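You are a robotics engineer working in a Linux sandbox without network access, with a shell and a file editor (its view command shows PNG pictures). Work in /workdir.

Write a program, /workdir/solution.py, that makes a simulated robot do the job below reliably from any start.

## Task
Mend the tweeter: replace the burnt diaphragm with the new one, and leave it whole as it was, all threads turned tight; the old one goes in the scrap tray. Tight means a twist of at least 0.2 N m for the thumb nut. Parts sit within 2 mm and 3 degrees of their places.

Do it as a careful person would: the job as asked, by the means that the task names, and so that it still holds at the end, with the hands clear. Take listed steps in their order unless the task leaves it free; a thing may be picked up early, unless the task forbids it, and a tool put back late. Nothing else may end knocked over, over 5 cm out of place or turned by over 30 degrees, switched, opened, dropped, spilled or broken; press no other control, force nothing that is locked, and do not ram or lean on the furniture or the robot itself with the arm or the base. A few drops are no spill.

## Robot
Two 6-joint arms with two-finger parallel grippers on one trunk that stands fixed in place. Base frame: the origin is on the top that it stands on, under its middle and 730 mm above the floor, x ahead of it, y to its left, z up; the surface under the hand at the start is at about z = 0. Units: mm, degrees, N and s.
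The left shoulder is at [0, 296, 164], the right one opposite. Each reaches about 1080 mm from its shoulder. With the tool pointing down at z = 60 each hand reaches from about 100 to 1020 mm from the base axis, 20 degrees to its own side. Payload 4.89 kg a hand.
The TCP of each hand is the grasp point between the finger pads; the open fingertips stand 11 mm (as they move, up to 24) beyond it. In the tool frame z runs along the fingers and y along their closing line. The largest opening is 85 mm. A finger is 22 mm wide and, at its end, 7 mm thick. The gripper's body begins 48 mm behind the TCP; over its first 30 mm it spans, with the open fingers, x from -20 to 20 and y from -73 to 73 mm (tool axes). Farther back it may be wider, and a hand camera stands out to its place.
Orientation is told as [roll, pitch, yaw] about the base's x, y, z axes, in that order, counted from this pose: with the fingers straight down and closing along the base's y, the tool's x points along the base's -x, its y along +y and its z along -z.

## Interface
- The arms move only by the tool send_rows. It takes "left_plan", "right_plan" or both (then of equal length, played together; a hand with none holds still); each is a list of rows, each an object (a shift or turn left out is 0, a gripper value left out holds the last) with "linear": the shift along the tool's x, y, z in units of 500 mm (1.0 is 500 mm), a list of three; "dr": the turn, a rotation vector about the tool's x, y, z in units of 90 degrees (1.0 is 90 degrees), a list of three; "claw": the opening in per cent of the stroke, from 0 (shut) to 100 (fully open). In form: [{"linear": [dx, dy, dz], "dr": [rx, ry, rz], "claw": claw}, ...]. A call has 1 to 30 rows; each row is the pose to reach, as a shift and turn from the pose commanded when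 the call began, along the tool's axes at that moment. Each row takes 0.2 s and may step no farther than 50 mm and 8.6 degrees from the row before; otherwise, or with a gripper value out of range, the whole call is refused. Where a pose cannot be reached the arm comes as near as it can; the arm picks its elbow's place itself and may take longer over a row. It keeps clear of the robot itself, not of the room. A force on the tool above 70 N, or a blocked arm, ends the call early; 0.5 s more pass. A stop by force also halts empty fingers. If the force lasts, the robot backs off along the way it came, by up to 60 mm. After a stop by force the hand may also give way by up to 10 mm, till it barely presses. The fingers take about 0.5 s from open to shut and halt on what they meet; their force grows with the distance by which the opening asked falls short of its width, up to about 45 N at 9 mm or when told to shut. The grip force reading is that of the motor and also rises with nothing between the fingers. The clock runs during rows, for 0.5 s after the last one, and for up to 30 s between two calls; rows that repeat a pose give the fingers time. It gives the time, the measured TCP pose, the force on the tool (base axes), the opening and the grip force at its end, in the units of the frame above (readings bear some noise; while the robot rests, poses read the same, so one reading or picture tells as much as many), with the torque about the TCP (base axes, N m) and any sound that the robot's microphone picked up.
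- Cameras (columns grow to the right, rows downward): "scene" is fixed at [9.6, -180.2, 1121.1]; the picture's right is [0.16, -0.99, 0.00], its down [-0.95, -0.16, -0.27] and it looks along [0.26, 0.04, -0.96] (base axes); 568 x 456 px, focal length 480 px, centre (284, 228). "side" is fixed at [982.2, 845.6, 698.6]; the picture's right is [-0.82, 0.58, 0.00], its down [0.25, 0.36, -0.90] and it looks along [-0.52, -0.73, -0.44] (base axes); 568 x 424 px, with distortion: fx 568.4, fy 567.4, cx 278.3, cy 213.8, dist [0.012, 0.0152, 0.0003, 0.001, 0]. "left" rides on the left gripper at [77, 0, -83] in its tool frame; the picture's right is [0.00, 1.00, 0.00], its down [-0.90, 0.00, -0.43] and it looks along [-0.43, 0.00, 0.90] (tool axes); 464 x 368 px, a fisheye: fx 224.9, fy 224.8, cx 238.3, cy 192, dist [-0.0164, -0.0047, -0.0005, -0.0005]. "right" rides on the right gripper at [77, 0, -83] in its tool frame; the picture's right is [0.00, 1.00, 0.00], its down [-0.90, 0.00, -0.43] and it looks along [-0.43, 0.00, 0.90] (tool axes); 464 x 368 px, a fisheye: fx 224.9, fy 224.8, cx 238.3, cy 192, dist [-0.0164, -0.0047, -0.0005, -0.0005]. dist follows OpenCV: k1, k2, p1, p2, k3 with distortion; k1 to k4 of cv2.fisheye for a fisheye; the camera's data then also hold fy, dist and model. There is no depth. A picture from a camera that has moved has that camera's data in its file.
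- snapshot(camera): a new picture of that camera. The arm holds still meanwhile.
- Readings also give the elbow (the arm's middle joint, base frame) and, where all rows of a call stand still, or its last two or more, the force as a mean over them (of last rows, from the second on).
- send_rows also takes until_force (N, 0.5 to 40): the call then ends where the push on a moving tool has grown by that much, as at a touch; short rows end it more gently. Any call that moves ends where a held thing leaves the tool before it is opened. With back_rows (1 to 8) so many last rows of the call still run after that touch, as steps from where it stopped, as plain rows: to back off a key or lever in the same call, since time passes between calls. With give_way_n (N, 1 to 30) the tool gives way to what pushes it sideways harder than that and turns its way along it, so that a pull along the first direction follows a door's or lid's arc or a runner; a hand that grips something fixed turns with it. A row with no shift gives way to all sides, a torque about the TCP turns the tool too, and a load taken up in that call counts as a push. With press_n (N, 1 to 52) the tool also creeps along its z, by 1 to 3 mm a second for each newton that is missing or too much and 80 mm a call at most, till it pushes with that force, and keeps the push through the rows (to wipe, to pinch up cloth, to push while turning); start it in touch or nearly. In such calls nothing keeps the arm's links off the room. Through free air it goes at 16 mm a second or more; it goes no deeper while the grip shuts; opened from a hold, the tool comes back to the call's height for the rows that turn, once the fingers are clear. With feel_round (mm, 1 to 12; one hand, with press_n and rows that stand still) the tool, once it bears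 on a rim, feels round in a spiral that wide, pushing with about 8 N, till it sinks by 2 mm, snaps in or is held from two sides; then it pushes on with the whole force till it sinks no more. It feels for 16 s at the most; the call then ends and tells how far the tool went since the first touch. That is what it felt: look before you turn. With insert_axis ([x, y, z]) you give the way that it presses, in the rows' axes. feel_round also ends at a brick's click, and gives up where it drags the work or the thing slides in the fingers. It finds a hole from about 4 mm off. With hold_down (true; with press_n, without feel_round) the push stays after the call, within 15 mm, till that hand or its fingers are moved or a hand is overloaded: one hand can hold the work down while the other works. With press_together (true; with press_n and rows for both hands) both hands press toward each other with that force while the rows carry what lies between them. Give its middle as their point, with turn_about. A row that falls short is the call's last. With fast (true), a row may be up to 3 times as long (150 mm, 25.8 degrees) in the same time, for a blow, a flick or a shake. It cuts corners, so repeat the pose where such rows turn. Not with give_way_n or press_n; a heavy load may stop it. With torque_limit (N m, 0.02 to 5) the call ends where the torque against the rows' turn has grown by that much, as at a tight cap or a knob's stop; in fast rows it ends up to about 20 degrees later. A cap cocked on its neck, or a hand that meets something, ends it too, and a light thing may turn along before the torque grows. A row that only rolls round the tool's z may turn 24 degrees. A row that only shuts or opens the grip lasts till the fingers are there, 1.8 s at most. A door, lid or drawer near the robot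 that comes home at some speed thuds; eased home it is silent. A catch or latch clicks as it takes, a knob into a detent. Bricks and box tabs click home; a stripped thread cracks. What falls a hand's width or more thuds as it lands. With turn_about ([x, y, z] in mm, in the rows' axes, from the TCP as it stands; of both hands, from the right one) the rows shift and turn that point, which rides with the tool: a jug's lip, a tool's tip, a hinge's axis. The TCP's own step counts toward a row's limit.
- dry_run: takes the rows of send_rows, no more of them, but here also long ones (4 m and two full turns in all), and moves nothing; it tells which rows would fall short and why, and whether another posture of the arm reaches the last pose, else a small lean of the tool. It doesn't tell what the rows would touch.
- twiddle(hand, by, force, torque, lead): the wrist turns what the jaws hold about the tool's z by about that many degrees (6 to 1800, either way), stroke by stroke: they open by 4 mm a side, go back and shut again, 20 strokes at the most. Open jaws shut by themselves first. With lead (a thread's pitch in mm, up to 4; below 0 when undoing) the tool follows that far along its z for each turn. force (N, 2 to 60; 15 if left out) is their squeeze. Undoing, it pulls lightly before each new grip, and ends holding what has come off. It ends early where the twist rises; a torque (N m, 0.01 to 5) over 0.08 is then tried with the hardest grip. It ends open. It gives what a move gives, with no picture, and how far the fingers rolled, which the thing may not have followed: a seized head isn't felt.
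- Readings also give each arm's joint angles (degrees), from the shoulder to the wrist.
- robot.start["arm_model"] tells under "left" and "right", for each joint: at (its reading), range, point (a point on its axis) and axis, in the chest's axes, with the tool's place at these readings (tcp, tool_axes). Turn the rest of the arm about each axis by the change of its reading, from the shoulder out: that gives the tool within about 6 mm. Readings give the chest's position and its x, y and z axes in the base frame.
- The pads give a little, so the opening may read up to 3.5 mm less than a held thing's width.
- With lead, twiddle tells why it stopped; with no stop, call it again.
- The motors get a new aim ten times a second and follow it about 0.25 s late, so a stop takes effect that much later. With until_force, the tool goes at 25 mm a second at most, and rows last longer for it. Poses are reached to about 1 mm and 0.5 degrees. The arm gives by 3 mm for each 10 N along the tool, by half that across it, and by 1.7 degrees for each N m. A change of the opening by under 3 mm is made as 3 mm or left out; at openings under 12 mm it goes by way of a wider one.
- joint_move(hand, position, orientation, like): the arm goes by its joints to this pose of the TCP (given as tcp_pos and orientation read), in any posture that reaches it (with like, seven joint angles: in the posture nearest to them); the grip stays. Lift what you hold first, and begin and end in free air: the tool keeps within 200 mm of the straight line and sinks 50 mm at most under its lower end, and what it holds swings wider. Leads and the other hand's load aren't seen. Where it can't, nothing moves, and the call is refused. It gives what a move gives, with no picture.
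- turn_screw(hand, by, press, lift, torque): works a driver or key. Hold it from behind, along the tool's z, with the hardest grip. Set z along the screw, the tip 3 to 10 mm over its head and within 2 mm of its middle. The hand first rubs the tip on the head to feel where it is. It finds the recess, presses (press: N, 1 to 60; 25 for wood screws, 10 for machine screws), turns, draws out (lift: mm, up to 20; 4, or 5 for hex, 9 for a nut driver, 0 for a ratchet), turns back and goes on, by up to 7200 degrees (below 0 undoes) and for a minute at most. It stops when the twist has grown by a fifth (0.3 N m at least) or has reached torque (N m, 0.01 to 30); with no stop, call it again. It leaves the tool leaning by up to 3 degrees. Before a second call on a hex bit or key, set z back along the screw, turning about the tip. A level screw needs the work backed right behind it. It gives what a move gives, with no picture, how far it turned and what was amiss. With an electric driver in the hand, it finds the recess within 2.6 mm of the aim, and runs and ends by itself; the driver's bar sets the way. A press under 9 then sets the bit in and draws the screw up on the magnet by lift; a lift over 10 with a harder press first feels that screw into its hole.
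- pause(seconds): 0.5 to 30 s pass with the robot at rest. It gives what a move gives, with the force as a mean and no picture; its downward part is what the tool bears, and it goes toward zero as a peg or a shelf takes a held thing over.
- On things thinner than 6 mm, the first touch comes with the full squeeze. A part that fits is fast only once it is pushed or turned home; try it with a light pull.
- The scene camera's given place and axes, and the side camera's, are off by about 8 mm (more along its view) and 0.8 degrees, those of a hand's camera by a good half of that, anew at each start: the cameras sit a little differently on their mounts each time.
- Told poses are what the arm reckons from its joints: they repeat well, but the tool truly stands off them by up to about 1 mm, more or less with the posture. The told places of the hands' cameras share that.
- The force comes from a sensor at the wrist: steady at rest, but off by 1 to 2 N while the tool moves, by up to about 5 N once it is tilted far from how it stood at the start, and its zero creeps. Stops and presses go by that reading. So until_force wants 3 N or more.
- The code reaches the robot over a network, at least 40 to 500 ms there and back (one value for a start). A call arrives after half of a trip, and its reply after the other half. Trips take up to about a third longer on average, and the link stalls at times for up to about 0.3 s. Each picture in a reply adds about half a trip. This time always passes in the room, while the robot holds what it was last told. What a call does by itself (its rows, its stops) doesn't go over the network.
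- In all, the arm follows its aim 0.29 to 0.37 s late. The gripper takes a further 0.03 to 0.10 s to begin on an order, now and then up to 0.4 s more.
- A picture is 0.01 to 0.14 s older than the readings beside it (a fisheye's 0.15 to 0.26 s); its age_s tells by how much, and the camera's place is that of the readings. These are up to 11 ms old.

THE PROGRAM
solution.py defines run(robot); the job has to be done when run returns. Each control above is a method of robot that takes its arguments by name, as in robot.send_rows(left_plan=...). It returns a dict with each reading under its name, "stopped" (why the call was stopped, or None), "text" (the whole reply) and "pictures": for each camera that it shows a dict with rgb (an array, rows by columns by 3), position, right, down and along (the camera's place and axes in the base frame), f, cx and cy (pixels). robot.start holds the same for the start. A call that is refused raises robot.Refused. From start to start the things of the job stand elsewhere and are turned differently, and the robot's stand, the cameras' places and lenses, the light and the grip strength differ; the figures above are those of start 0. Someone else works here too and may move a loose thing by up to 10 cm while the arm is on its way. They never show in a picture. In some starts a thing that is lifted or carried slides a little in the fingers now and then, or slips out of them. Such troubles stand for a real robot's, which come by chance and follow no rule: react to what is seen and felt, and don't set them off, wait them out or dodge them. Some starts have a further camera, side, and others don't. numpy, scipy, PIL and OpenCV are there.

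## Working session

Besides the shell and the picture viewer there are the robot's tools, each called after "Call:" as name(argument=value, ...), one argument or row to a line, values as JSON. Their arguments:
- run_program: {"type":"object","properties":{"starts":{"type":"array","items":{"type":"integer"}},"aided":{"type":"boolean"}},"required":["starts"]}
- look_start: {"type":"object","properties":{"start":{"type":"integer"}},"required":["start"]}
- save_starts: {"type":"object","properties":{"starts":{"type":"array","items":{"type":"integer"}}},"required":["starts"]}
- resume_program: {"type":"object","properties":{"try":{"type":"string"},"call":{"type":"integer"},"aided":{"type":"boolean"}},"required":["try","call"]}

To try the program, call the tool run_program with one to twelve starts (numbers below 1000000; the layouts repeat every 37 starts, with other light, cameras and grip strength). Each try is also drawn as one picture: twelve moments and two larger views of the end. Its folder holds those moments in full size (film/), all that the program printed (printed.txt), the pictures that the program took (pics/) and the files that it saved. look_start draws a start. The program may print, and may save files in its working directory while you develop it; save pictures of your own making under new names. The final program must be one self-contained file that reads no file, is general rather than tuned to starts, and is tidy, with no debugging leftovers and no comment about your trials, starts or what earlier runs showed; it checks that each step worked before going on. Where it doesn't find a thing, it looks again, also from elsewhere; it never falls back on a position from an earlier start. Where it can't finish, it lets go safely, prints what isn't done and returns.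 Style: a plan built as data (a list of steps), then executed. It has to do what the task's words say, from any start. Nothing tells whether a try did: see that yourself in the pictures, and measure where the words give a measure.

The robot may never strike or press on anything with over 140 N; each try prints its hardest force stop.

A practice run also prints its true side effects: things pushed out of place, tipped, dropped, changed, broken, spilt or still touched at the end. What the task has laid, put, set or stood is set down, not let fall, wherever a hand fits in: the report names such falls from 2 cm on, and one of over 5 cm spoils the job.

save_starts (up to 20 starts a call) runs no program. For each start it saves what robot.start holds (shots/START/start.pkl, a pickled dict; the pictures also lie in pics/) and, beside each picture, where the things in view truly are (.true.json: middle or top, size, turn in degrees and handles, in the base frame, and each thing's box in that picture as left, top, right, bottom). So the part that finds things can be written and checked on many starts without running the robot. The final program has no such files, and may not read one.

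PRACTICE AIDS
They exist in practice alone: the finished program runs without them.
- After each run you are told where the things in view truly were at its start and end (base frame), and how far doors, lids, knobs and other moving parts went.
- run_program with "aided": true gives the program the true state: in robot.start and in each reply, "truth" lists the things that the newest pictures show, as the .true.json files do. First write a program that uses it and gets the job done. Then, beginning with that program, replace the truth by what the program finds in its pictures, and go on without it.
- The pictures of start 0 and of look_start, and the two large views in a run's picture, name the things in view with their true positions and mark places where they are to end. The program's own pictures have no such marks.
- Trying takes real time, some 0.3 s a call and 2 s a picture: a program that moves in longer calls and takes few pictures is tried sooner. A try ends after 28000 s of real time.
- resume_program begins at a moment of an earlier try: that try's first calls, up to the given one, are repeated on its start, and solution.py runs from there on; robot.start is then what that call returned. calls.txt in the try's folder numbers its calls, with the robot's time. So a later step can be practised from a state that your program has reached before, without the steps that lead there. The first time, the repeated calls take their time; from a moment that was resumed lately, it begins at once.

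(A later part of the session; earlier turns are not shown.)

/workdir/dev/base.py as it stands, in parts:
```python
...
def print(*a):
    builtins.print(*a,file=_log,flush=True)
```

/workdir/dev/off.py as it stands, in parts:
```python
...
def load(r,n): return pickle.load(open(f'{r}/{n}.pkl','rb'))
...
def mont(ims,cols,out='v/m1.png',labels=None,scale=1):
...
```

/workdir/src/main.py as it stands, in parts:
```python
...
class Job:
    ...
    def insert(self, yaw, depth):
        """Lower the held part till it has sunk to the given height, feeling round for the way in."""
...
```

Call:
run_program(
  starts=[162674,463411],
  aided=true,
)

```text
start 162674: the program ran to its end; ended at 1045 s after 659 calls; force stops 0; side effects: none; picture: runs/029_start162674/film.png
truly, at the start (base frame, mm): tweeter magnet middle [208.0, 9.0, 45.0], turned -96.0 degrees; diaphragm middle [398.0, 154.0, 15.0], turned -91.0 degrees; back cover middle [208.0, 9.0, 73.0], turned -96.0 degrees; thumb nut middle [254.0, 4.0, 96.0], turned -96.0 degrees; thumb nut middle [189.0, 51.0, 96.0], turned -96.0 degrees; thumb nut middle [181.0, -29.0, 96.0], turned -96.0 degrees; scrap top [201.0, 170.0, 4.0], turned -86.0 degrees; tweeter leaflet middle [591.0, 39.0, 133.0], turned -88.0 degrees; white spares tray middle [398.0, 154.0, 8.0], turned -91.0 degrees; duster middle [411.0, -269.0, 17.0], its own corners [[501.0, -216.0, 1.0], [453.0, -267.0, 1.0], [425.0, -354.0, 2.0], [424.0, -280.0, 47.0]], 30% lying open
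truly, at the end (base frame, mm): tweeter magnet middle [206.0, 9.0, 45.0], turned -97.0 degrees; diaphragm middle [207.0, 9.0, 59.0], turned -98.0 degrees; back cover middle [206.0, 9.0, 73.0], turned -97.0 degrees; thumb nut middle [252.0, 3.0, 96.0], turned 151.0 degrees; thumb nut middle [189.0, 51.0, 96.0], turned -37.0 degrees; thumb nut middle [178.0, -28.0, 96.0], turned 148.0 degrees; burnt diaphragm middle [201.0, 171.0, 15.0], turned -90.0 degrees; scrap top [201.0, 170.0, 4.0], turned -86.0 degrees; scrap tray middle [201.0, 170.0, 12.0], turned -86.0 degrees; white spares tray middle [398.0, 154.0, 8.0], turned -91.0 degrees; tweeter leaflet middle [591.0, 39.0, 133.0], turned -88.0 degrees; string wax stick middle [-35.0, 110.0, 28.0], turned 163.0 degrees; duster middle [411.0, -269.0, 17.0], its own corners [[501.0, -216.0, 1.0], [453.0, -267.0, 1.0], [425.0, -354.0, 2.0], [424.0, -280.0, 47.0]], 30% lying open

start 463411: the program ran to its end; ended at 1105 s after 638 calls; force stops 0; side effects: none; picture: runs/029_start463411/film.png
truly, at the start (base frame, mm): tweeter magnet middle [294.0, -123.0, 45.0], turned -97.0 degrees; diaphragm middle [402.0, 199.0, 15.0], turned -79.0 degrees; back cover middle [294.0, -123.0, 73.0], turned -97.0 degrees; thumb nut middle [339.0, -129.0, 96.0], turned -97.0 degrees; thumb nut middle [276.0, -81.0, 96.0], turned -97.0 degrees; thumb nut middle [266.0, -160.0, 96.0], turned -97.0 degrees; scrap top [206.0, 171.0, 4.0], turned -119.0 degrees; tweeter leaflet middle [594.0, 30.0, 133.0], turned -90.0 degrees; duster middle [411.0, -269.0, 17.0], its own corners [[500.0, -216.0, 1.0], [453.0, -267.0, 1.0], [425.0, -354.0, 2.0], [423.0, -280.0, 47.0]], 30% lying open; white spares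 tray middle [402.0, 199.0, 8.0], turned -79.0 degrees; red band t-shirt middle [268.0, -488.0, 27.0], its own corners (two of the hem, then the upper outer ends) [[188.0, -450.0, 2.0], [296.0, -590.0, 2.0], [317.0, -529.0, 25.0], [260.0, -394.0, 1.0]], the middle of its top edge [347.0, -509.0, 2.0], 21% lying open
truly, at the end (base frame, mm): tweeter magnet middle [294.0, -123.0, 45.0], turned -100.0 degrees; diaphragm middle [294.0, -123.0, 59.0], turned -90.0 degrees; back cover middle [294.0, -123.0, 73.0], turned -100.0 degrees; thumb nut middle [340.0, -131.0, 96.0], turned -44.0 degrees; thumb nut middle [279.0, -80.0, 96.0], turned -113.0 degrees; thumb nut middle [265.0, -158.0, 96.0], turned -9.0 degrees; burnt diaphragm middle [206.0, 170.0, 15.0], turned -90.0 degrees; scrap top [206.0, 171.0, 4.0], turned -119.0 degrees; duster middle [411.0, -269.0, 17.0], its own corners [[500.0, -216.0, 1.0], [453.0, -267.0, 1.0], [425.0, -354.0, 2.0], [423.0, -280.0, 47.0]], 30% lying open; tweeter leaflet middle [594.0, 30.0, 133.0], turned -90.0 degrees
```

```bash
cd /workdir; grep -E "FAILED|left the tool" runs/029_*/log.txt | cut -c1-220; sed -n 391,440p runs/028_start162674/calls.txt | awk 'NR>1{printf "%s:%s:%.1f ",$1,substr($4,1,4),$2-p}{p=$2}'; echo; cat > solution.py <<'E'
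def run(robot):
    s = robot.start
    print(s.get("stopped"))
    print({k: v for k, v in s.items() if k.startswith("right_") or k == "time"})
E
```

```text
392:send:1.9 393:snap:0.1 394:send:1.2 395:send:1.4 396:send:1.5 397:send:1.3 398:send:1.4 399:send:1.3 400:send:1.4 401:snap:0.1 402:send:2.6 403:send:1.1 404:send:1.9 405:send:1.6 406:send:3.3 407:send:1.9 408:send:1.4 409:send:1.3 410:send:5.7 411:send:1.3 412:send:1.1 413:send:1.7 414:send:1.4 415:send:1.3 416:snap:0.1 417:send:1.3 418:snap:0.1 419:dry_:0.2 420:send:1.8 421:snap:0.1 422:send:1.2 423:send:1.3 424:send:1.5 425:send:1.4 426:snap:0.1 427:send:2.4 428:send:1.1 429:send:1.9 430:send:1.8 431:send:3.3 432:dry_:0.1 433:send:1.1 434:send:1.4 435:send:1.3 436:send:1.3 437:send:1.4 438:send:1.3 439:send:1.3 440:send:1.4 
```

Call:
resume_program(
  try="028_start162674",
  call=365,
  aided=true,
)

```text
start 162674: the program ran to its end; ended at 573 s after 0 calls; force stops 1, the hardest at 70 N; side effects: wh cover is still touched; picture: runs/030_start162674/film.png
truly, at the start (base frame, mm): tweeter magnet middle [208.0, 9.0, 45.0], turned -96.0 degrees; diaphragm middle [398.0, 154.0, 15.0], turned -91.0 degrees; back cover middle [208.0, 9.0, 73.0], turned -96.0 degrees; thumb nut middle [254.0, 4.0, 96.0], turned -96.0 degrees; thumb nut middle [189.0, 51.0, 96.0], turned -96.0 degrees; thumb nut middle [181.0, -29.0, 96.0], turned -96.0 degrees; scrap top [201.0, 170.0, 4.0], turned -86.0 degrees; tweeter leaflet middle [591.0, 39.0, 133.0], turned -88.0 degrees; white spares tray middle [398.0, 154.0, 8.0], turned -91.0 degrees; duster middle [411.0, -269.0, 17.0], its own corners [[501.0, -216.0, 1.0], [453.0, -267.0, 1.0], [425.0, -354.0, 2.0], [424.0, -280.0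, 47.0]], 30% lying open
truly, at the end (base frame, mm): tweeter magnet middle [207.0, 9.0, 45.0], turned -96.0 degrees; diaphragm middle [207.0, 9.0, 59.0], turned -97.0 degrees; clamp ring middle [208.0, 8.0, 67.0], turned -91.0 degrees; back cover middle [382.0, -26.0, 25.0], turned -90.0 degrees; thumb nut middle [317.0, -88.0, 17.0], turned 171.0 degrees; thumb nut middle [141.0, -121.0, 17.0], turned -15.0 degrees; thumb nut middle [197.0, -136.0, 17.0], turned 166.0 degrees; burnt diaphragm middle [202.0, 171.0, 15.0], turned -90.0 degrees; scrap top [201.0, 170.0, 4.0], turned -86.0 degrees; white spares tray middle [398.0, 154.0, 8.0], turned -91.0 degrees; tweeter leaflet middle [591.0, 39.0, 133.0], turned -88.0 degrees; duster middle [411.0, -269.0, 17.0], its own corners [[501.0, -216.0, 1.0], [453.0, -267.0, 1.0], [425.0, -354.0, 2.0], [424.0, -280.0, 47.0]], 30% lying open; scrap tray middle [201.0, 170.0, 12.0], turned -86.0 degrees; string wax stick middle [-35.0, 110.0, 28.0], turned 163.0 degrees
stopped in row 6 (right hand): the force on the tool passed its limit at 70 N (the readings are from after the stop); the commanded pose is now the measured one
{'time': 572.6, 'right_tcp_pos': [380.8, -24.2, 71.8], 'right_orientation': [-0.1, 0.1, 0.1], 'right_ft_force': [-0.6, 0.1, 3.7], 'right_wrist_torque': [-0.05, 0.06, -0.01], 'right_grip_width': 35.7, 'right_finger_force': 0.1, 'right_joint angles': [35.7, 13.8, 0.0, 118.3, 131.9, 90.0, 35.6], 'right_elbow': [138.0, -354.9, 577.0]}
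```

```bash
cd /workdir; sed -n 219,231p runs/028_start463411/calls.txt | awk 'NR>1{printf "%s:%s:%.1f ",$1,substr($4,1,4),$2-p}{p=$2}'
```

```text
220:snap:0.1 221:send:2.7 222:send:1.6 223:dry_:0.2 224:send:1.9 225:send:1.2 226:send:1.9 227:send:1.4 228:dry_:0.1 229:send:1.5 230:snap:0.1 231:send:1.8 
```

Call:
resume_program(
  try="028_start463411",
  call=224,
  aided=true,
)

```text
start 463411: the program ran to its end; ended at 413 s after 0 calls; force stops 0; side effects: none; picture: runs/031_start463411/film.png
truly, at the start (base frame, mm): tweeter magnet middle [294.0, -123.0, 45.0], turned -97.0 degrees; diaphragm middle [402.0, 199.0, 15.0], turned -79.0 degrees; back cover middle [294.0, -123.0, 73.0], turned -97.0 degrees; thumb nut middle [339.0, -129.0, 96.0], turned -97.0 degrees; thumb nut middle [276.0, -81.0, 96.0], turned -97.0 degrees; thumb nut middle [266.0, -160.0, 96.0], turned -97.0 degrees; scrap top [206.0, 171.0, 4.0], turned -119.0 degrees; tweeter leaflet middle [594.0, 30.0, 133.0], turned -90.0 degrees; duster middle [411.0, -269.0, 17.0], its own corners [[500.0, -216.0, 1.0], [453.0, -267.0, 1.0], [425.0, -354.0, 2.0], [423.0, -280.0, 47.0]], 30% lying open; white spares tray middle [402.0, 199.0, 8.0], turned -79.0 degrees; red band t-shirt middle [268.0, -488.0, 27.0], its own corners (two of the hem, then the upper outer ends) [[188.0, -450.0, 2.0], [296.0, -590.0, 2.0], [317.0, -529.0, 25.0], [260.0, -394.0, 1.0]], the middle of its top edge [347.0, -509.0, 2.0], 21% lying open
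truly, at the end (base frame, mm): tweeter magnet middle [294.0, -124.0, 45.0], turned -98.0 degrees; diaphragm middle [402.0, 199.0, 15.0], turned -79.0 degrees; back cover middle [294.0, -124.0, 73.0], turned -98.0 degrees; thumb nut middle [405.0, -28.0, 17.0], turned 5.0 degrees; thumb nut middle [229.0, 4.0, 17.0], turned -96.0 degrees; thumb nut middle [153.0, -148.0, 17.0], turned 8.0 degrees; scrap top [206.0, 171.0, 4.0], turned -119.0 degrees; duster middle [411.0, -269.0, 17.0], its own corners [[500.0, -216.0, 1.0], [453.0, -267.0, 1.0], [425.0, -354.0, 2.0], [423.0, -280.0, 47.0]], 30% lying open; scrap tray middle [206.0, 171.0, 12.0], turned -119.0 degrees; tweeter leaflet middle [594.0, 30.0, 133.0], turned -90.0 degrees; white spares tray middle [402.0, 199.0, 8.0], turned -79.0 degrees; red band t-shirt middle [268.0, -488.0, 27.0], its own corners (two of the hem, then the upper outer ends) [[188.0, -450.0, 2.0], [296.0, -590.0, 2.0], [317.0, -529.0, 25.0], [260.0, -394.0, 1.0]], the middle of its top edge [347.0, -509.0, 2.0], 21% lying open; string wax stick middle [-35.0, 110.0, 28.0], turned 163.0 degrees
stopped in row 6 (right hand): the held thing left the tool; the commanded pose is now the measured one
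{'time': 412.8, 'right_tcp_pos': [294.4, -124.6, 123.1], 'right_orientation': [0.0, 0.0, -7.4], 'right_ft_force': [0.6, -0.1, -0.8], 'right_wrist_torque': [0.03, 0.09, 0.01], 'right_grip_width': 36.5, 'right_finger_force': 0.0, 'right_joint angles': [30.7, -10.0, 0.0, 133.7, 123.7, 90.0, 38.2], 'right_elbow': [-6.9, -451.8, 583.1]}
```

```bash
cd /workdir; cp src/main.py solution.py; md5sum solution.py runs/028_start162674/solution.py
```

```text
aeeeb66dbbcc0c4ac3983c96c6fb5b51  solution.py
aeeeb66dbbcc0c4ac3983c96c6fb5b51  runs/028_start162674/solution.py
```

Call:
run_program(
  starts=[409319,139443,336825,225487,76033,713910,254399,596451,646272,329824,430919,15019],
  aided=false,
)

```text
start 409319: the program ran to its end; ended at 720 s after 426 calls; force stops 0; side effects: none; picture: runs/032_start409319/film.png
truly, at the start (base frame, mm): tweeter magnet middle [233.0, -80.0, 45.0], turned -75.0 degrees; diaphragm middle [392.0, 169.0, 15.0], turned -89.0 degrees; back cover middle [233.0, -80.0, 73.0], turned -75.0 degrees; thumb nut middle [278.0, -68.0, 96.0], turned -75.0 degrees; thumb nut middle [201.0, -47.0, 96.0], turned -75.0 degrees; thumb nut middle [221.0, -124.0, 96.0], turned -75.0 degrees; scrap top [213.0, 181.0, 4.0], turned -112.0 degrees; tweeter leaflet middle [594.0, 30.0, 133.0], turned -90.0 degrees; duster middle [411.0, -269.0, 17.0], its own corners [[501.0, -216.0, 1.0], [453.0, -267.0, 1.0], [425.0, -354.0, 2.0], [424.0, -280.0, 47.0]], 30% lying open; white spares tray middle [392.0, 169.0, 8.0], turned -89.0 degrees; red band t-shirt middle [268.0, -487.0, 27.0], its own corners (two of the hem, then the upper outer ends) [[188.0, -450.0, 2.0], [296.0, -590.0, 2.0], [317.0, -529.0, 25.0], [260.0,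 -394.0, 1.0]], the middle of its top edge [347.0, -508.0, 2.0], 21% lying open
truly, at the end (base frame, mm): tweeter magnet middle [233.0, -81.0, 45.0], turned -75.0 degrees; diaphragm middle [233.0, -81.0, 59.0], turned -73.0 degrees; clamp ring middle [105.0, 273.0, 7.0], turned -120.0 degrees; back cover middle [404.0, -36.0, 25.0], turned -90.0 degrees; thumb nut middle [335.0, 20.0, 17.0], turned -71.0 degrees; thumb nut middle [204.0, 60.0, 17.0], turned -172.0 degrees; thumb nut middle [272.0, -220.0, 17.0], turned -68.0 degrees; burnt diaphragm middle [212.0, 180.0, 15.0], turned -90.0 degrees; scrap top [213.0, 181.0, 4.0], turned -112.0 degrees; hex key middle [65.0, 290.0, 3.0], turned -86.0 degrees; scrap tray middle [213.0, 181.0, 12.0], turned -112.0 degrees; string wax stick middle [-35.0, 110.0, 28.0], turned 163.0 degrees; white spares tray middle [392.0, 169.0, 8.0], turned -89.0 degrees
Stopped: the hand didn't get to its place (None).
Not done: put the ring back; put the cover back; screw on nut 1; screw on nut 2; screw on nut 3; check that nut 1 is tight; check that nut 2 is tight; check that nut 3 is tight; take the hand away.

start 139443: the program ran to its end; ended at 1539 s after 889 calls; force stops 0; side effects: none; picture: runs/032_start139443/film.png
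truly, at the start (base frame, mm): tweeter magnet middle [349.0, -60.0, 45.0], turned -136.0 degrees; diaphragm middle [405.0, 160.0, 15.0], turned -90.0 degrees; back cover middle [349.0, -60.0, 73.0], turned -136.0 degrees; thumb nut middle [380.0, -93.0, 96.0], turned -136.0 degrees; thumb nut middle [362.0, -16.0, 96.0], turned -136.0 degrees; thumb nut middle [304.0, -71.0, 96.0], turned -136.0 degrees; scrap top [256.0, 227.0, 4.0], turned -93.0 degrees; tweeter leaflet middle [582.0, 41.0, 133.0], turned -90.0 degrees; white spares tray middle [405.0, 160.0, 8.0], turned -90.0 degrees; duster middle [411.0, -269.0, 17.0], its own corners [[500.0, -216.0, 1.0], [453.0, -267.0, 1.0], [425.0, -354.0, 2.0], [423.0, -280.0, 47.0]], 30% lying open; scrap tray middle [256.0, 227.0, 12.0], turned -93.0 degrees
truly, at the end (base frame, mm): tweeter magnet middle [347.0, -58.0, 45.0], turned -137.0 degrees; diaphragm middle [347.0, -58.0, 59.0], turned -77.0 degrees; back cover middle [347.0, -58.0, 73.0], turned -137.0 degrees; thumb nut middle [378.0, -92.0, 96.0], turned -55.0 degrees; thumb nut middle [361.0, -14.0, 96.0], turned -144.0 degrees; thumb nut middle [302.0, -69.0, 96.0], turned 177.0 degrees; burnt diaphragm middle [257.0, 227.0, 15.0], turned -149.0 degrees; scrap top [256.0, 227.0, 4.0], turned -93.0 degrees; tweeter leaflet middle [582.0, 41.0, 133.0], turned -90.0 degrees; duster middle [411.0, -269.0, 17.0], its own corners [[500.0, -216.0, 1.0], [453.0, -267.0, 1.0], [425.0, -354.0, 2.0], [423.0, -280.0, 47.0]], 30% lying open; white spares tray middle [405.0, 160.0, 8.0], turned -90.0 degrees

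start 336825: the program ran to its end; ended at 1162 s after 732 calls; force stops 0; side effects: none; picture: runs/032_start336825/film.png
truly, at the start (base frame, mm): tweeter magnet middle [226.0, -81.0, 45.0], turned -131.0 degrees; diaphragm middle [409.0, 202.0, 15.0], turned -92.0 degrees; back cover middle [226.0, -81.0, 73.0], turned -131.0 degrees; thumb nut middle [260.0, -112.0, 96.0], turned -131.0 degrees; thumb nut middle [235.0, -36.0, 96.0], turned -131.0 degrees; thumb nut middle [182.0, -96.0, 96.0], turned -131.0 degrees; scrap top [176.0, 197.0, 4.0], turned -82.0 degrees; duster middle [411.0, -269.0, 17.0], its own corners [[500.0, -216.0, 1.0], [453.0, -267.0, 1.0], [425.0, -354.0, 2.0], [423.0, -280.0, 47.0]], 30% lying open; tweeter leaflet middle [594.0, 30.0, 133.0], turned -90.0 degrees; white spares tray middle [409.0, 202.0, 8.0], turned -92.0 degrees; red band t-shirt middle [268.0, -488.0, 27.0], its own corners (two of the hem, then the upper outer ends) [[188.0, -450.0, 2.0], [296.0, -590.0, 2.0], [317.0, -529.0, 25.0], [260.0, -394.0, 1.0]], the middle of its top edge [347.0, -509.0, 2.0], 21% lying open
truly, at the end (base frame, mm): tweeter magnet middle [224.0, -81.0, 45.0], turned -132.0 degrees; diaphragm middle [224.0, -81.0, 59.0], turned -74.0 degrees; back cover middle [224.0, -81.0, 73.0], turned -132.0 degrees; thumb nut middle [258.0, -112.0, 96.0], turned -140.0 degrees; thumb nut middle [233.0, -36.0, 96.0], turned 124.0 degrees; thumb nut middle [180.0, -96.0, 96.0], turned 122.0 degrees; burnt diaphragm middle [176.0, 197.0, 15.0], turned -150.0 degrees; scrap top [176.0, 197.0, 4.0], turned -82.0 degrees; duster middle [411.0, -269.0, 17.0], its own corners [[500.0, -216.0, 1.0], [453.0, -267.0, 1.0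], [425.0, -354.0, 2.0], [423.0, -280.0, 47.0]], 30% lying open; tweeter leaflet middle [594.0, 30.0, 133.0], turned -90.0 degrees

start 225487: the program ran to its end; ended at 1353 s after 727 calls; force stops 0; side effects: none; picture: runs/032_start225487/film.png
truly, at the start (base frame, mm): tweeter magnet middle [147.0, -18.0, 45.0], turned -57.0 degrees; diaphragm middle [397.0, 165.0, 15.0], turned -95.0 degrees; back cover middle [147.0, -18.0, 73.0], turned -57.0 degrees; thumb nut middle [186.0, 7.0, 96.0], turned -57.0 degrees; thumb nut middle [106.0, 3.0, 96.0], turned -57.0 degrees; thumb nut middle [150.0, -64.0, 96.0], turned -57.0 degrees; scrap top [193.0, 206.0, 4.0], turned -102.0 degrees; tweeter leaflet middle [594.0, 30.0, 133.0], turned -90.0 degrees; duster middle [411.0, -269.0, 17.0], its own corners [[500.0, -216.0, 1.0], [453.0, -267.0, 1.0], [425.0, -354.0, 2.0], [423.0, -280.0, 47.0]], 30% lying open; white spares tray middle [397.0, 165.0, 8.0], turned -95.0 degrees
truly, at the end (base frame, mm): tweeter magnet middle [147.0, -19.0, 45.0], turned -58.0 degrees; diaphragm middle [147.0, -19.0, 59.0], turned -124.0 degrees; back cover middle [147.0, -19.0, 73.0], turned -59.0 degrees; thumb nut middle [186.0, 5.0, 96.0], turned 6.0 degrees; thumb nut middle [106.0, 3.0, 96.0], turned -104.0 degrees; thumb nut middle [148.0, -65.0, 96.0], turned -175.0 degrees; burnt diaphragm middle [194.0, 206.0, 15.0], turned -30.0 degrees; scrap top [193.0, 206.0, 4.0], turned -102.0 degrees; string wax stick middle [-35.0, 110.0, 28.0], turned 163.0 degrees; scrap tray middle [193.0, 206.0, 12.0], turned -102.0 degrees

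start 76033: the program ran to its end; ended at 1142 s after 666 calls; force stops 0; side effects: none; picture: runs/032_start76033/film.png
truly, at the start (base frame, mm): tweeter magnet middle [179.0, -35.0, 45.0], turned -99.0 degrees; diaphragm middle [399.0, 175.0, 15.0], turned -90.0 degrees; back cover middle [179.0, -35.0, 73.0], turned -99.0 degrees; thumb nut middle [225.0, -42.0, 96.0], turned -99.0 degrees; thumb nut middle [162.0, 8.0, 96.0], turned -99.0 degrees; thumb nut middle [150.0, -71.0, 96.0], turned -99.0 degrees; scrap top [247.0, 215.0, 4.0], turned -90.0 degrees; duster middle [411.0, -269.0, 17.0], its own corners [[500.0, -216.0, 1.0], [453.0, -267.0, 1.0], [425.0, -354.0, 2.0], [423.0, -280.0, 47.0]], 30% lying open; tweeter leaflet middle [591.0, 40.0, 133.0], turned -89.0 degrees; white spares tray middle [399.0, 175.0, 8.0], turned -90.0 degrees
truly, at the end (base frame, mm): tweeter magnet middle [178.0, -34.0, 45.0], turned -99.0 degrees; diaphragm middle [179.0, -34.0, 59.0], turned -99.0 degrees; back cover middle [178.0, -34.0, 73.0], turned -98.0 degrees; thumb nut middle [224.0, -41.0, 96.0], turned 154.0 degrees; thumb nut middle [161.0, 9.0, 96.0], turned -40.0 degrees; thumb nut middle [149.0, -70.0, 96.0], turned 143.0 degrees; burnt diaphragm middle [247.0, 214.0, 15.0], turned -90.0 degrees; scrap top [247.0, 215.0, 4.0], turned -90.0 degrees; scrap tray middle [247.0, 215.0, 12.0], turned -90.0 degrees; string wax stick middle [-35.0, 110.0, 28.0], turned 163.0 degrees; white spares tray middle [399.0, 175.0, 8.0], turned -90.0 degrees; duster middle [411.0, -269.0, 17.0], its own corners [[500.0, -216.0, 1.0], [453.0, -267.0, 1.0], [425.0, -354.0, 2.0], [423.0, -280.0, 47.0]], 30% lying open; tweeter leaflet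 middle [591.0, 40.0, 133.0], turned -89.0 degrees

start 713910: the program ran to its end; ended at 1847 s after 946 calls; force stops 0; side effects: none; picture: runs/032_start713910/film.png
truly, at the start (base frame, mm): tweeter magnet middle [118.0, -114.0, 45.0], turned -95.0 degrees; diaphragm middle [405.0, 182.0, 15.0], turned -90.0 degrees; back cover middle [118.0, -114.0, 73.0], turned -95.0 degrees; thumb nut middle [163.0, -118.0, 96.0], turned -95.0 degrees; thumb nut middle [98.0, -73.0, 96.0], turned -95.0 degrees; thumb nut middle [91.0, -152.0, 96.0], turned -95.0 degrees; scrap top [241.0, 39.0, 4.0], turned -177.0 degrees; tweeter leaflet middle [594.0, 30.0, 133.0], turned -90.0 degrees; scrap tray middle [241.0, 39.0, 12.0], turned -177.0 degrees; duster middle [411.0, -269.0, 17.0], its own corners [[500.0, -216.0, 1.0], [453.0, -267.0, 1.0], [425.0, -354.0, 2.0], [423.0, -280.0, 47.0]], 30% lying open; red band t-shirt middle [268.0, -488.0, 27.0], its own corners (two of the hem, then the upper outer ends) [[188.0, -450.0, 2.0], [296.0, -590.0, 2.0], [317.0, -529.0, 25.0], [260.0, -394.0, 1.0]], the middle of its top edge [347.0, -509.0, 2.0], 21% lying open; white spares tray middle [405.0, 182.0, 8.0], turned -90.0 degrees
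truly, at the end (base frame, mm): tweeter magnet middle [115.0, -116.0, 45.0], turned -96.0 degrees; diaphragm middle [115.0, -116.0, 59.0], turned -96.0 degrees; back cover middle [114.0, -116.0, 73.0], turned -96.0 degrees; thumb nut middle [161.0, -120.0, 96.0], turned 156.0 degrees; thumb nut middle [96.0, -74.0, 96.0], turned 152.0 degrees; thumb nut middle [88.0, -153.0, 96.0], turned 153.0 degrees; burnt diaphragm middle [240.0, 39.0, 15.0], turned -90.0 degrees; scrap top [241.0, 39.0, 4.0], turned -177.0 degrees; scrap tray middle [241.0, 39.0, 12.0], turned -177.0 degrees; string wax stick middle [-35.0, 110.0, 28.0], turned 163.0 degrees; duster middle [411.0, -269.0, 17.0], its own corners [[500.0, -216.0, 1.0], [453.0, -267.0, 1.0], [425.0, -354.0, 2.0], [423.0, -280.0, 47.0]], 30% lying open

start 254399: the program ran to its end; ended at 1170 s after 717 calls; force stops 0; side effects: none; picture: runs/032_start254399/film.png
truly, at the start (base frame, mm): tweeter magnet middle [248.0, -39.0, 45.0], turned -73.0 degrees; diaphragm middle [391.0, 153.0, 15.0], turned -90.0 degrees; back cover middle [248.0, -39.0, 73.0], turned -73.0 degrees; thumb nut middle [292.0, -26.0, 96.0], turned -73.0 degrees; thumb nut middle [214.0, -8.0, 96.0], turned -73.0 degrees; thumb nut middle [237.0, -84.0, 96.0], turned -73.0 degrees; scrap top [234.0, 201.0, 4.0], turned -87.0 degrees; tweeter leaflet middle [589.0, 34.0, 133.0], turned -90.0 degrees; white spares tray middle [391.0, 153.0, 8.0], turned -90.0 degrees; duster middle [411.0, -269.0, 17.0], its own corners [[500.0, -216.0, 1.0], [453.0, -267.0, 1.0], [425.0, -354.0, 2.0], [423.0, -280.0, 47.0]], 30% lying open; scrap tray middle [234.0, 201.0, 12.0], turned -87.0 degrees
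truly, at the end (base frame, mm): tweeter magnet middle [247.0, -41.0, 45.0], turned -74.0 degrees; diaphragm middle [247.0, -41.0, 59.0], turned -74.0 degrees; back cover middle [246.0, -41.0, 73.0], turned -74.0 degrees; thumb nut middle [291.0, -28.0, 96.0], turned -96.0 degrees; thumb nut middle [214.0, -9.0, 96.0], turned 177.0 degrees; thumb nut middle [235.0, -85.0, 96.0], turned -91.0 degrees; burnt diaphragm middle [234.0, 202.0, 15.0], turned -90.0 degrees; scrap top [234.0, 201.0, 4.0], turned -87.0 degrees; duster middle [411.0, -269.0, 17.0], its own corners [[500.0, -216.0, 1.0], [453.0, -267.0, 1.0], [425.0, -354.0, 2.0], [423.0, -280.0, 47.0]], 30% lying open; scrap tray middle [234.0, 201.0, 12.0], turned -87.0 degrees; white spares tray middle [391.0, 153.0, 8.0], turned -90.0 degrees; tweeter leaflet middle [589.0, 34.0, 133.0], turned -90.0 degrees; string wax stick middle [-35.0, 110.0, 28.0], turned 163.0 degrees

start 596451: the program ran to its end; ended at 1284 s after 636 calls; force stops 0; side effects: none; picture: runs/032_start596451/film.png
truly, at the start (base frame, mm): tweeter magnet middle [158.0, -136.0, 45.0], turned -54.0 degrees; diaphragm middle [411.0, 186.0, 15.0], turned -88.0 degrees; back cover middle [158.0, -136.0, 73.0], turned -54.0 degrees; thumb nut middle [195.0, -109.0, 96.0], turned -54.0 degrees; thumb nut middle [116.0, -117.0, 96.0], turned -54.0 degrees; thumb nut middle [163.0, -182.0, 96.0], turned -54.0 degrees; scrap top [216.0, 179.0, 4.0], turned -59.0 degrees; tweeter leaflet middle [594.0, 30.0, 133.0], turned -90.0 degrees; red band t-shirt middle [268.0, -487.0, 27.0], its own corners (two of the hem, then the upper outer ends) [[188.0, -450.0, 2.0], [296.0, -590.0, 2.0], [317.0, -529.0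, 25.0], [260.0, -394.0, 1.0]], the middle of its top edge [347.0, -508.0, 2.0], 21% lying open; duster middle [411.0, -269.0, 17.0], its own corners [[501.0, -216.0, 1.0], [453.0, -267.0, 1.0], [425.0, -354.0, 2.0], [424.0, -280.0, 47.0]], 30% lying open; white spares tray middle [411.0, 186.0, 8.0], turned -88.0 degrees
truly, at the end (base frame, mm): tweeter magnet middle [158.0, -136.0, 45.0], turned -54.0 degrees; diaphragm middle [158.0, -135.0, 59.0], turned -112.0 degrees; back cover middle [157.0, -135.0, 73.0], turned -54.0 degrees; thumb nut middle [195.0, -109.0, 96.0], turned -160.0 degrees; thumb nut middle [116.0, -117.0, 96.0], turned -169.0 degrees; thumb nut middle [162.0, -181.0, 96.0], turned -74.0 degrees; burnt diaphragm middle [215.0, 179.0, 15.0], turned -30.0 degrees; scrap top [216.0, 179.0, 4.0], turned -59.0 degrees; duster middle [411.0, -269.0, 17.0], its own corners [[501.0, -216.0, 1.0], [453.0, -267.0, 1.0], [425.0, -354.0, 2.0], [424.0, -280.0, 47.0]], 30% lying open; red band t-shirt middle [268.0, -487.0, 27.0], its own corners (two of the hem, then the upper outer ends) [[188.0, -450.0, 2.0], [296.0, -590.0, 2.0], [317.0, -529.0, 25.0], [260.0, -394.0, 1.0]], the middle of its top edge [347.0, -508.0, 2.0], 21% lying open

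start 646272: the program ran to its end; ended at 1076 s after 631 calls; force stops 0; side effects: none; picture: runs/032_start646272/film.png
truly, at the start (base frame, mm): tweeter magnet middle [286.0, -23.0, 45.0], turned -150.0 degrees; diaphragm middle [399.0, 179.0, 15.0], turned -94.0 degrees; back cover middle [286.0, -23.0, 73.0], turned -150.0 degrees; thumb nut middle [309.0, -63.0, 96.0], turned -150.0 degrees; thumb nut middle [309.0, 17.0, 96.0], turned -150.0 degrees; thumb nut middle [240.0, -23.0, 96.0], turned -150.0 degrees; scrap top [220.0, 184.0, 4.0], turned -76.0 degrees; tweeter leaflet middle [594.0, 30.0, 133.0], turned -90.0 degrees; duster middle [411.0, -269.0, 17.0], its own corners [[501.0, -216.0, 1.0], [453.0, -267.0, 1.0], [425.0, -354.0, 2.0], [424.0, -280.0, 47.0]], 30% lying open; white spares tray middle [399.0, 179.0, 8.0], turned -94.0 degrees
truly, at the end (base frame, mm): tweeter magnet middle [286.0, -24.0, 45.0], turned -150.0 degrees; diaphragm middle [286.0, -24.0, 59.0], turned -94.0 degrees; back cover middle [286.0, -24.0, 73.0], turned -150.0 degrees; thumb nut middle [309.0, -64.0, 96.0], turned -160.0 degrees; thumb nut middle [309.0, 16.0, 96.0], turned 104.0 degrees; thumb nut middle [240.0, -24.0, 96.0], turned 103.0 degrees; burnt diaphragm middle [220.0, 184.0, 15.0], turned -150.0 degrees; scrap top [220.0, 184.0, 4.0], turned -76.0 degrees; tweeter leaflet middle [594.0, 30.0, 133.0], turned -90.0 degrees; duster middle [411.0, -269.0, 17.0], its own corners [[501.0, -216.0, 1.0], [453.0, -267.0, 1.0], [425.0, -354.0, 2.0], [424.0, -280.0, 47.0]], 30% lying open; white spares tray middle [399.0, 179.0, 8.0], turned -94.0 degrees; scrap tray middle [220.0, 184.0, 12.0], turned -76.0 degrees

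start 329824: the program ran to its end; ended at 1405 s after 742 calls; force stops 0; side effects: none; picture: runs/032_start329824/film.png
truly, at the start (base frame, mm): tweeter magnet middle [341.0, -16.0, 45.0], turned -69.0 degrees; diaphragm middle [405.0, 159.0, 15.0], turned -95.0 degrees; back cover middle [341.0, -16.0, 73.0], turned -69.0 degrees; thumb nut middle [384.0, 1.0, 96.0], turned -69.0 degrees; thumb nut middle [305.0, 13.0, 96.0], turned -69.0 degrees; thumb nut middle [334.0, -61.0, 96.0], turned -69.0 degrees; scrap top [187.0, 174.0, 4.0], turned -114.0 degrees; tweeter leaflet middle [594.0, 24.0, 133.0], turned -89.0 degrees; duster middle [411.0, -269.0, 17.0], its own corners [[501.0, -216.0, 1.0], [453.0, -267.0, 1.0], [425.0, -354.0, 2.0], [424.0, -280.0, 47.0]], 30% lying open; white spares tray middle [405.0, 159.0, 8.0], turned -95.0 degrees; scrap tray middle [187.0, 174.0, 12.0], turned -114.0 degrees
truly, at the end (base frame, mm): tweeter magnet middle [341.0, -18.0, 45.0], turned -69.0 degrees; diaphragm middle [341.0, -18.0, 59.0], turned -74.0 degrees; back cover middle [341.0, -18.0, 73.0], turned -69.0 degrees; thumb nut middle [384.0, -1.0, 96.0], turned -73.0 degrees; thumb nut middle [305.0, 11.0, 96.0], turned -117.0 degrees; thumb nut middle [334.0, -63.0, 96.0], turned -73.0 degrees; burnt diaphragm middle [187.0, 174.0, 15.0], turned -90.0 degrees; scrap top [187.0, 174.0, 4.0], turned -114.0 degrees; tweeter leaflet middle [594.0, 24.0, 133.0], turned -89.0 degrees; duster middle [411.0, -269.0, 17.0], its own corners [[501.0, -216.0, 1.0], [453.0, -267.0, 1.0], [425.0, -354.0, 2.0], [424.0, -280.0, 47.0]], 30% lying open; white spares tray middle [405.0, 159.0, 8.0], turned -95.0 degrees; scrap tray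 middle [187.0, 174.0, 12.0], turned -114.0 degrees

start 430919: the program ran to its end; ended at 1023 s after 631 calls; force stops 0; side effects: none; picture: runs/032_start430919/film.png
truly, at the start (base frame, mm): tweeter magnet middle [396.0, -37.0, 45.0], turned -109.0 degrees; diaphragm middle [398.0, 162.0, 15.0], turned -87.0 degrees; back cover middle [396.0, -37.0, 73.0], turned -109.0 degrees; thumb nut middle [440.0, -52.0, 96.0], turned -109.0 degrees; thumb nut middle [387.0, 8.0, 96.0], turned -109.0 degrees; thumb nut middle [361.0, -67.0, 96.0], turned -109.0 degrees; scrap top [206.0, 169.0, 4.0], turned -68.0 degrees; tweeter leaflet middle [590.0, 43.0, 133.0], turned -90.0 degrees; duster middle [411.0, -269.0, 17.0], its own corners [[500.0, -216.0, 1.0], [453.0, -267.0, 1.0], [425.0, -354.0, 2.0], [423.0, -280.0, 47.0]], 30% lying open; white spares tray middle [398.0, 162.0, 8.0], turned -87.0 degrees
truly, at the end (base frame, mm): tweeter magnet middle [394.0, -37.0, 45.0], turned -111.0 degrees; diaphragm middle [394.0, -37.0, 59.0], turned -108.0 degrees; back cover middle [394.0, -37.0, 73.0], turned -111.0 degrees; thumb nut middle [437.0, -53.0, 96.0], turned -25.0 degrees; thumb nut middle [387.0, 8.0, 96.0], turned -119.0 degrees; thumb nut middle [359.0, -66.0, 96.0], turned -117.0 degrees; burnt diaphragm middle [206.0, 169.0, 15.0], turned -90.0 degrees; scrap top [206.0, 169.0, 4.0], turned -68.0 degrees; tweeter leaflet middle [590.0, 43.0, 133.0], turned -90.0 degrees; duster middle [411.0, -269.0, 17.0], its own corners [[500.0, -216.0, 1.0], [453.0, -267.0, 1.0], [425.0, -354.0, 2.0], [423.0, -280.0, 47.0]], 30% lying open; white spares tray middle [398.0, 162.0, 8.0], turned -87.0 degrees

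start 15019: the program ran to its end; ended at 1109 s after 706 calls; force stops 0; side effects: none; picture: runs/032_start15019/film.png
truly, at the start (base frame, mm): tweeter magnet middle [170.0, -42.0, 45.0], turned -82.0 degrees; diaphragm middle [389.0, 167.0, 15.0], turned -93.0 degrees; back cover middle [170.0, -42.0, 73.0], turned -82.0 degrees; thumb nut middle [216.0, -36.0, 96.0], turned -82.0 degrees; thumb nut middle [142.0, -6.0, 96.0], turned -82.0 degrees; thumb nut middle [153.0, -85.0, 96.0], turned -82.0 degrees; scrap top [198.0, 223.0, 4.0], turned -91.0 degrees; tweeter leaflet middle [589.0, 14.0, 133.0], turned -92.0 degrees; duster middle [411.0, -269.0, 17.0], its own corners [[501.0, -216.0, 1.0], [453.0, -267.0, 1.0], [425.0, -354.0, 2.0], [424.0, -280.0, 47.0]], 30% lying open; white spares tray middle [389.0, 167.0, 8.0], turned -93.0 degrees; red band t-shirt middle [268.0, -487.0, 27.0], its own corners (two of the hem, then the upper outer ends) [[188.0, -450.0, 2.0], [296.0, -590.0, 2.0], [317.0, -529.0, 25.0], [260.0, -394.0, 1.0]], the middle of its top edge [347.0, -508.0, 2.0], 21% lying open
truly, at the end (base frame, mm): tweeter magnet middle [170.0, -42.0, 45.0], turned -83.0 degrees; diaphragm middle [170.0, -41.0, 59.0], turned -86.0 degrees; back cover middle [170.0, -41.0, 73.0], turned -83.0 degrees; thumb nut middle [215.0, -36.0, 96.0], turned 168.0 degrees; thumb nut middle [142.0, -5.0, 96.0], turned 98.0 degrees; thumb nut middle [152.0, -84.0, 96.0], turned 162.0 degrees; burnt diaphragm middle [198.0, 223.0, 15.0], turned -90.0 degrees; scrap top [198.0, 223.0, 4.0], turned -91.0 degrees; string wax stick middle [-35.0, 110.0, 28.0], turned 163.0 degrees; duster middle [411.0, -269.0, 17.0], its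 own corners [[501.0, -216.0, 1.0], [453.0, -267.0, 1.0], [425.0, -354.0, 2.0], [424.0, -280.0, 47.0]], 30% lying open; scrap tray middle [198.0, 223.0, 12.0], turned -91.0 degrees
```

```bash
cd /workdir; cat > dev/t_seq.py <<'E'
import sys,json; sys.path.insert(0,'/workdir/dev')
from off import *
r=sys.argv[1]; a,b=int(sys.argv[2]),int(sys.argv[3])
fs=sorted(glob.glob(r+'/pics/*_right.png'),key=lambda f:int(f.split('/')[-1].split('_')[0]))[1:]
snaps=[l.split() for l in open(r+'/calls.txt') if 'snapshot' in l]
print(len(fs))
ims=[];lab=[]
for k in range(len(fs))[a:b if b else None]:
    j=json.load(open(fs[k][:-4]+'.json')); print(k,snaps[k][:2],np.round(j['position']))
    im=cv2.imread(fs[k])[:,:,::-1]
    ims.append(cv2.resize(im,None,fx=0.68,fy=0.68,interpolation=cv2.INTER_AREA)); lab.append('%d c%s t%s'%(k,snaps[k][0],snaps[k][1]))
mont(ims,4,'v/m1.png',lab)
E
python3 dev/t_seq.py runs/032_start409319 -16 0; sed -n 345,426p runs/032_start409319/calls.txt | awk 'NR>1{printf "%s:%s:%.1f ",$1,substr($4,1,4),$2-p}{p=$2}'
```

```text
66
50 ['341', '603.3'] [108. 271. 252.]
51 ['346', '609.1'] [ 28. 271. 134.]
52 ['352', '619.0'] [235. -82. 251.]
53 ['355', '622.7'] [108. 271. 252.]
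54 ['360', '628.5'] [ 29. 271. 134.]
55 ['366', '638.6'] [236. -82. 251.]
56 ['369', '642.2'] [108. 271. 252.]
57 ['379', '653.4'] [ 29. 272. 134.]
58 ['385', '663.3'] [235. -82. 251.]
59 ['388', '667.1'] [108. 272. 252.]
60 ['398', '678.2'] [ 28. 271. 134.]
61 ['404', '688.3'] [236. -82. 251.]
62 ['407', '692.0'] [107. 272. 252.]
63 ['412', '697.8'] [ 28. 271. 133.]
64 ['418', '707.9'] [236. -82. 252.]
65 ['421', '711.6'] [107. 272. 252.]
346:snap:0.1 347:send:1.3 348:send:1.2 349:send:1.3 350:send:2.7 351:send:3.3 352:snap:0.1 353:dry_:0.4 354:send:3.1 355:snap:0.2 356:send:1.4 357:send:1.4 358:send:1.7 359:send:1.1 360:snap:0.2 361:send:1.4 362:send:1.3 363:send:1.2 364:send:2.7 365:send:3.3 366:snap:0.2 367:dry_:0.4 368:send:3.0 369:snap:0.2 370:send:1.4 371:send:1.5 372:send:1.7 373:send:1.0 374:send:1.1 375:send:1.1 376:send:1.1 377:send:1.0 378:send:1.1 379:snap:0.2 380:send:1.2 381:send:1.3 382:send:1.2 383:send:2.7 384:send:3.3 385:snap:0.2 386:dry_:0.3 387:send:3.3 388:snap:0.2 389:send:1.4 390:send:1.4 391:send:1.7 392:send:1.1 393:send:1.1 394:send:1.0 395:send:1.1 396:send:1.1 397:send:1.1 398:snap:0.1 399:send:1.4 400:send:1.3 401:send:1.3 402:send:2.7 403:send:3.2 404:snap:0.2 405:dry_:0.4 406:send:3.1 407:snap:0.2 408:send:1.4 409:send:1.5 410:send:1.6 411:send:1.1 412:snap:0.2 413:send:1.4 414:send:1.3 415:send:1.3 416:send:2.6 417:send:3.3 418:snap:0.2 419:dry_:0.4 420:send:3.1 421:snap:0.2 422:send:1.4 423:send:1.4 424:send:1.7 425:send:1.3 426:send:2.6 
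```

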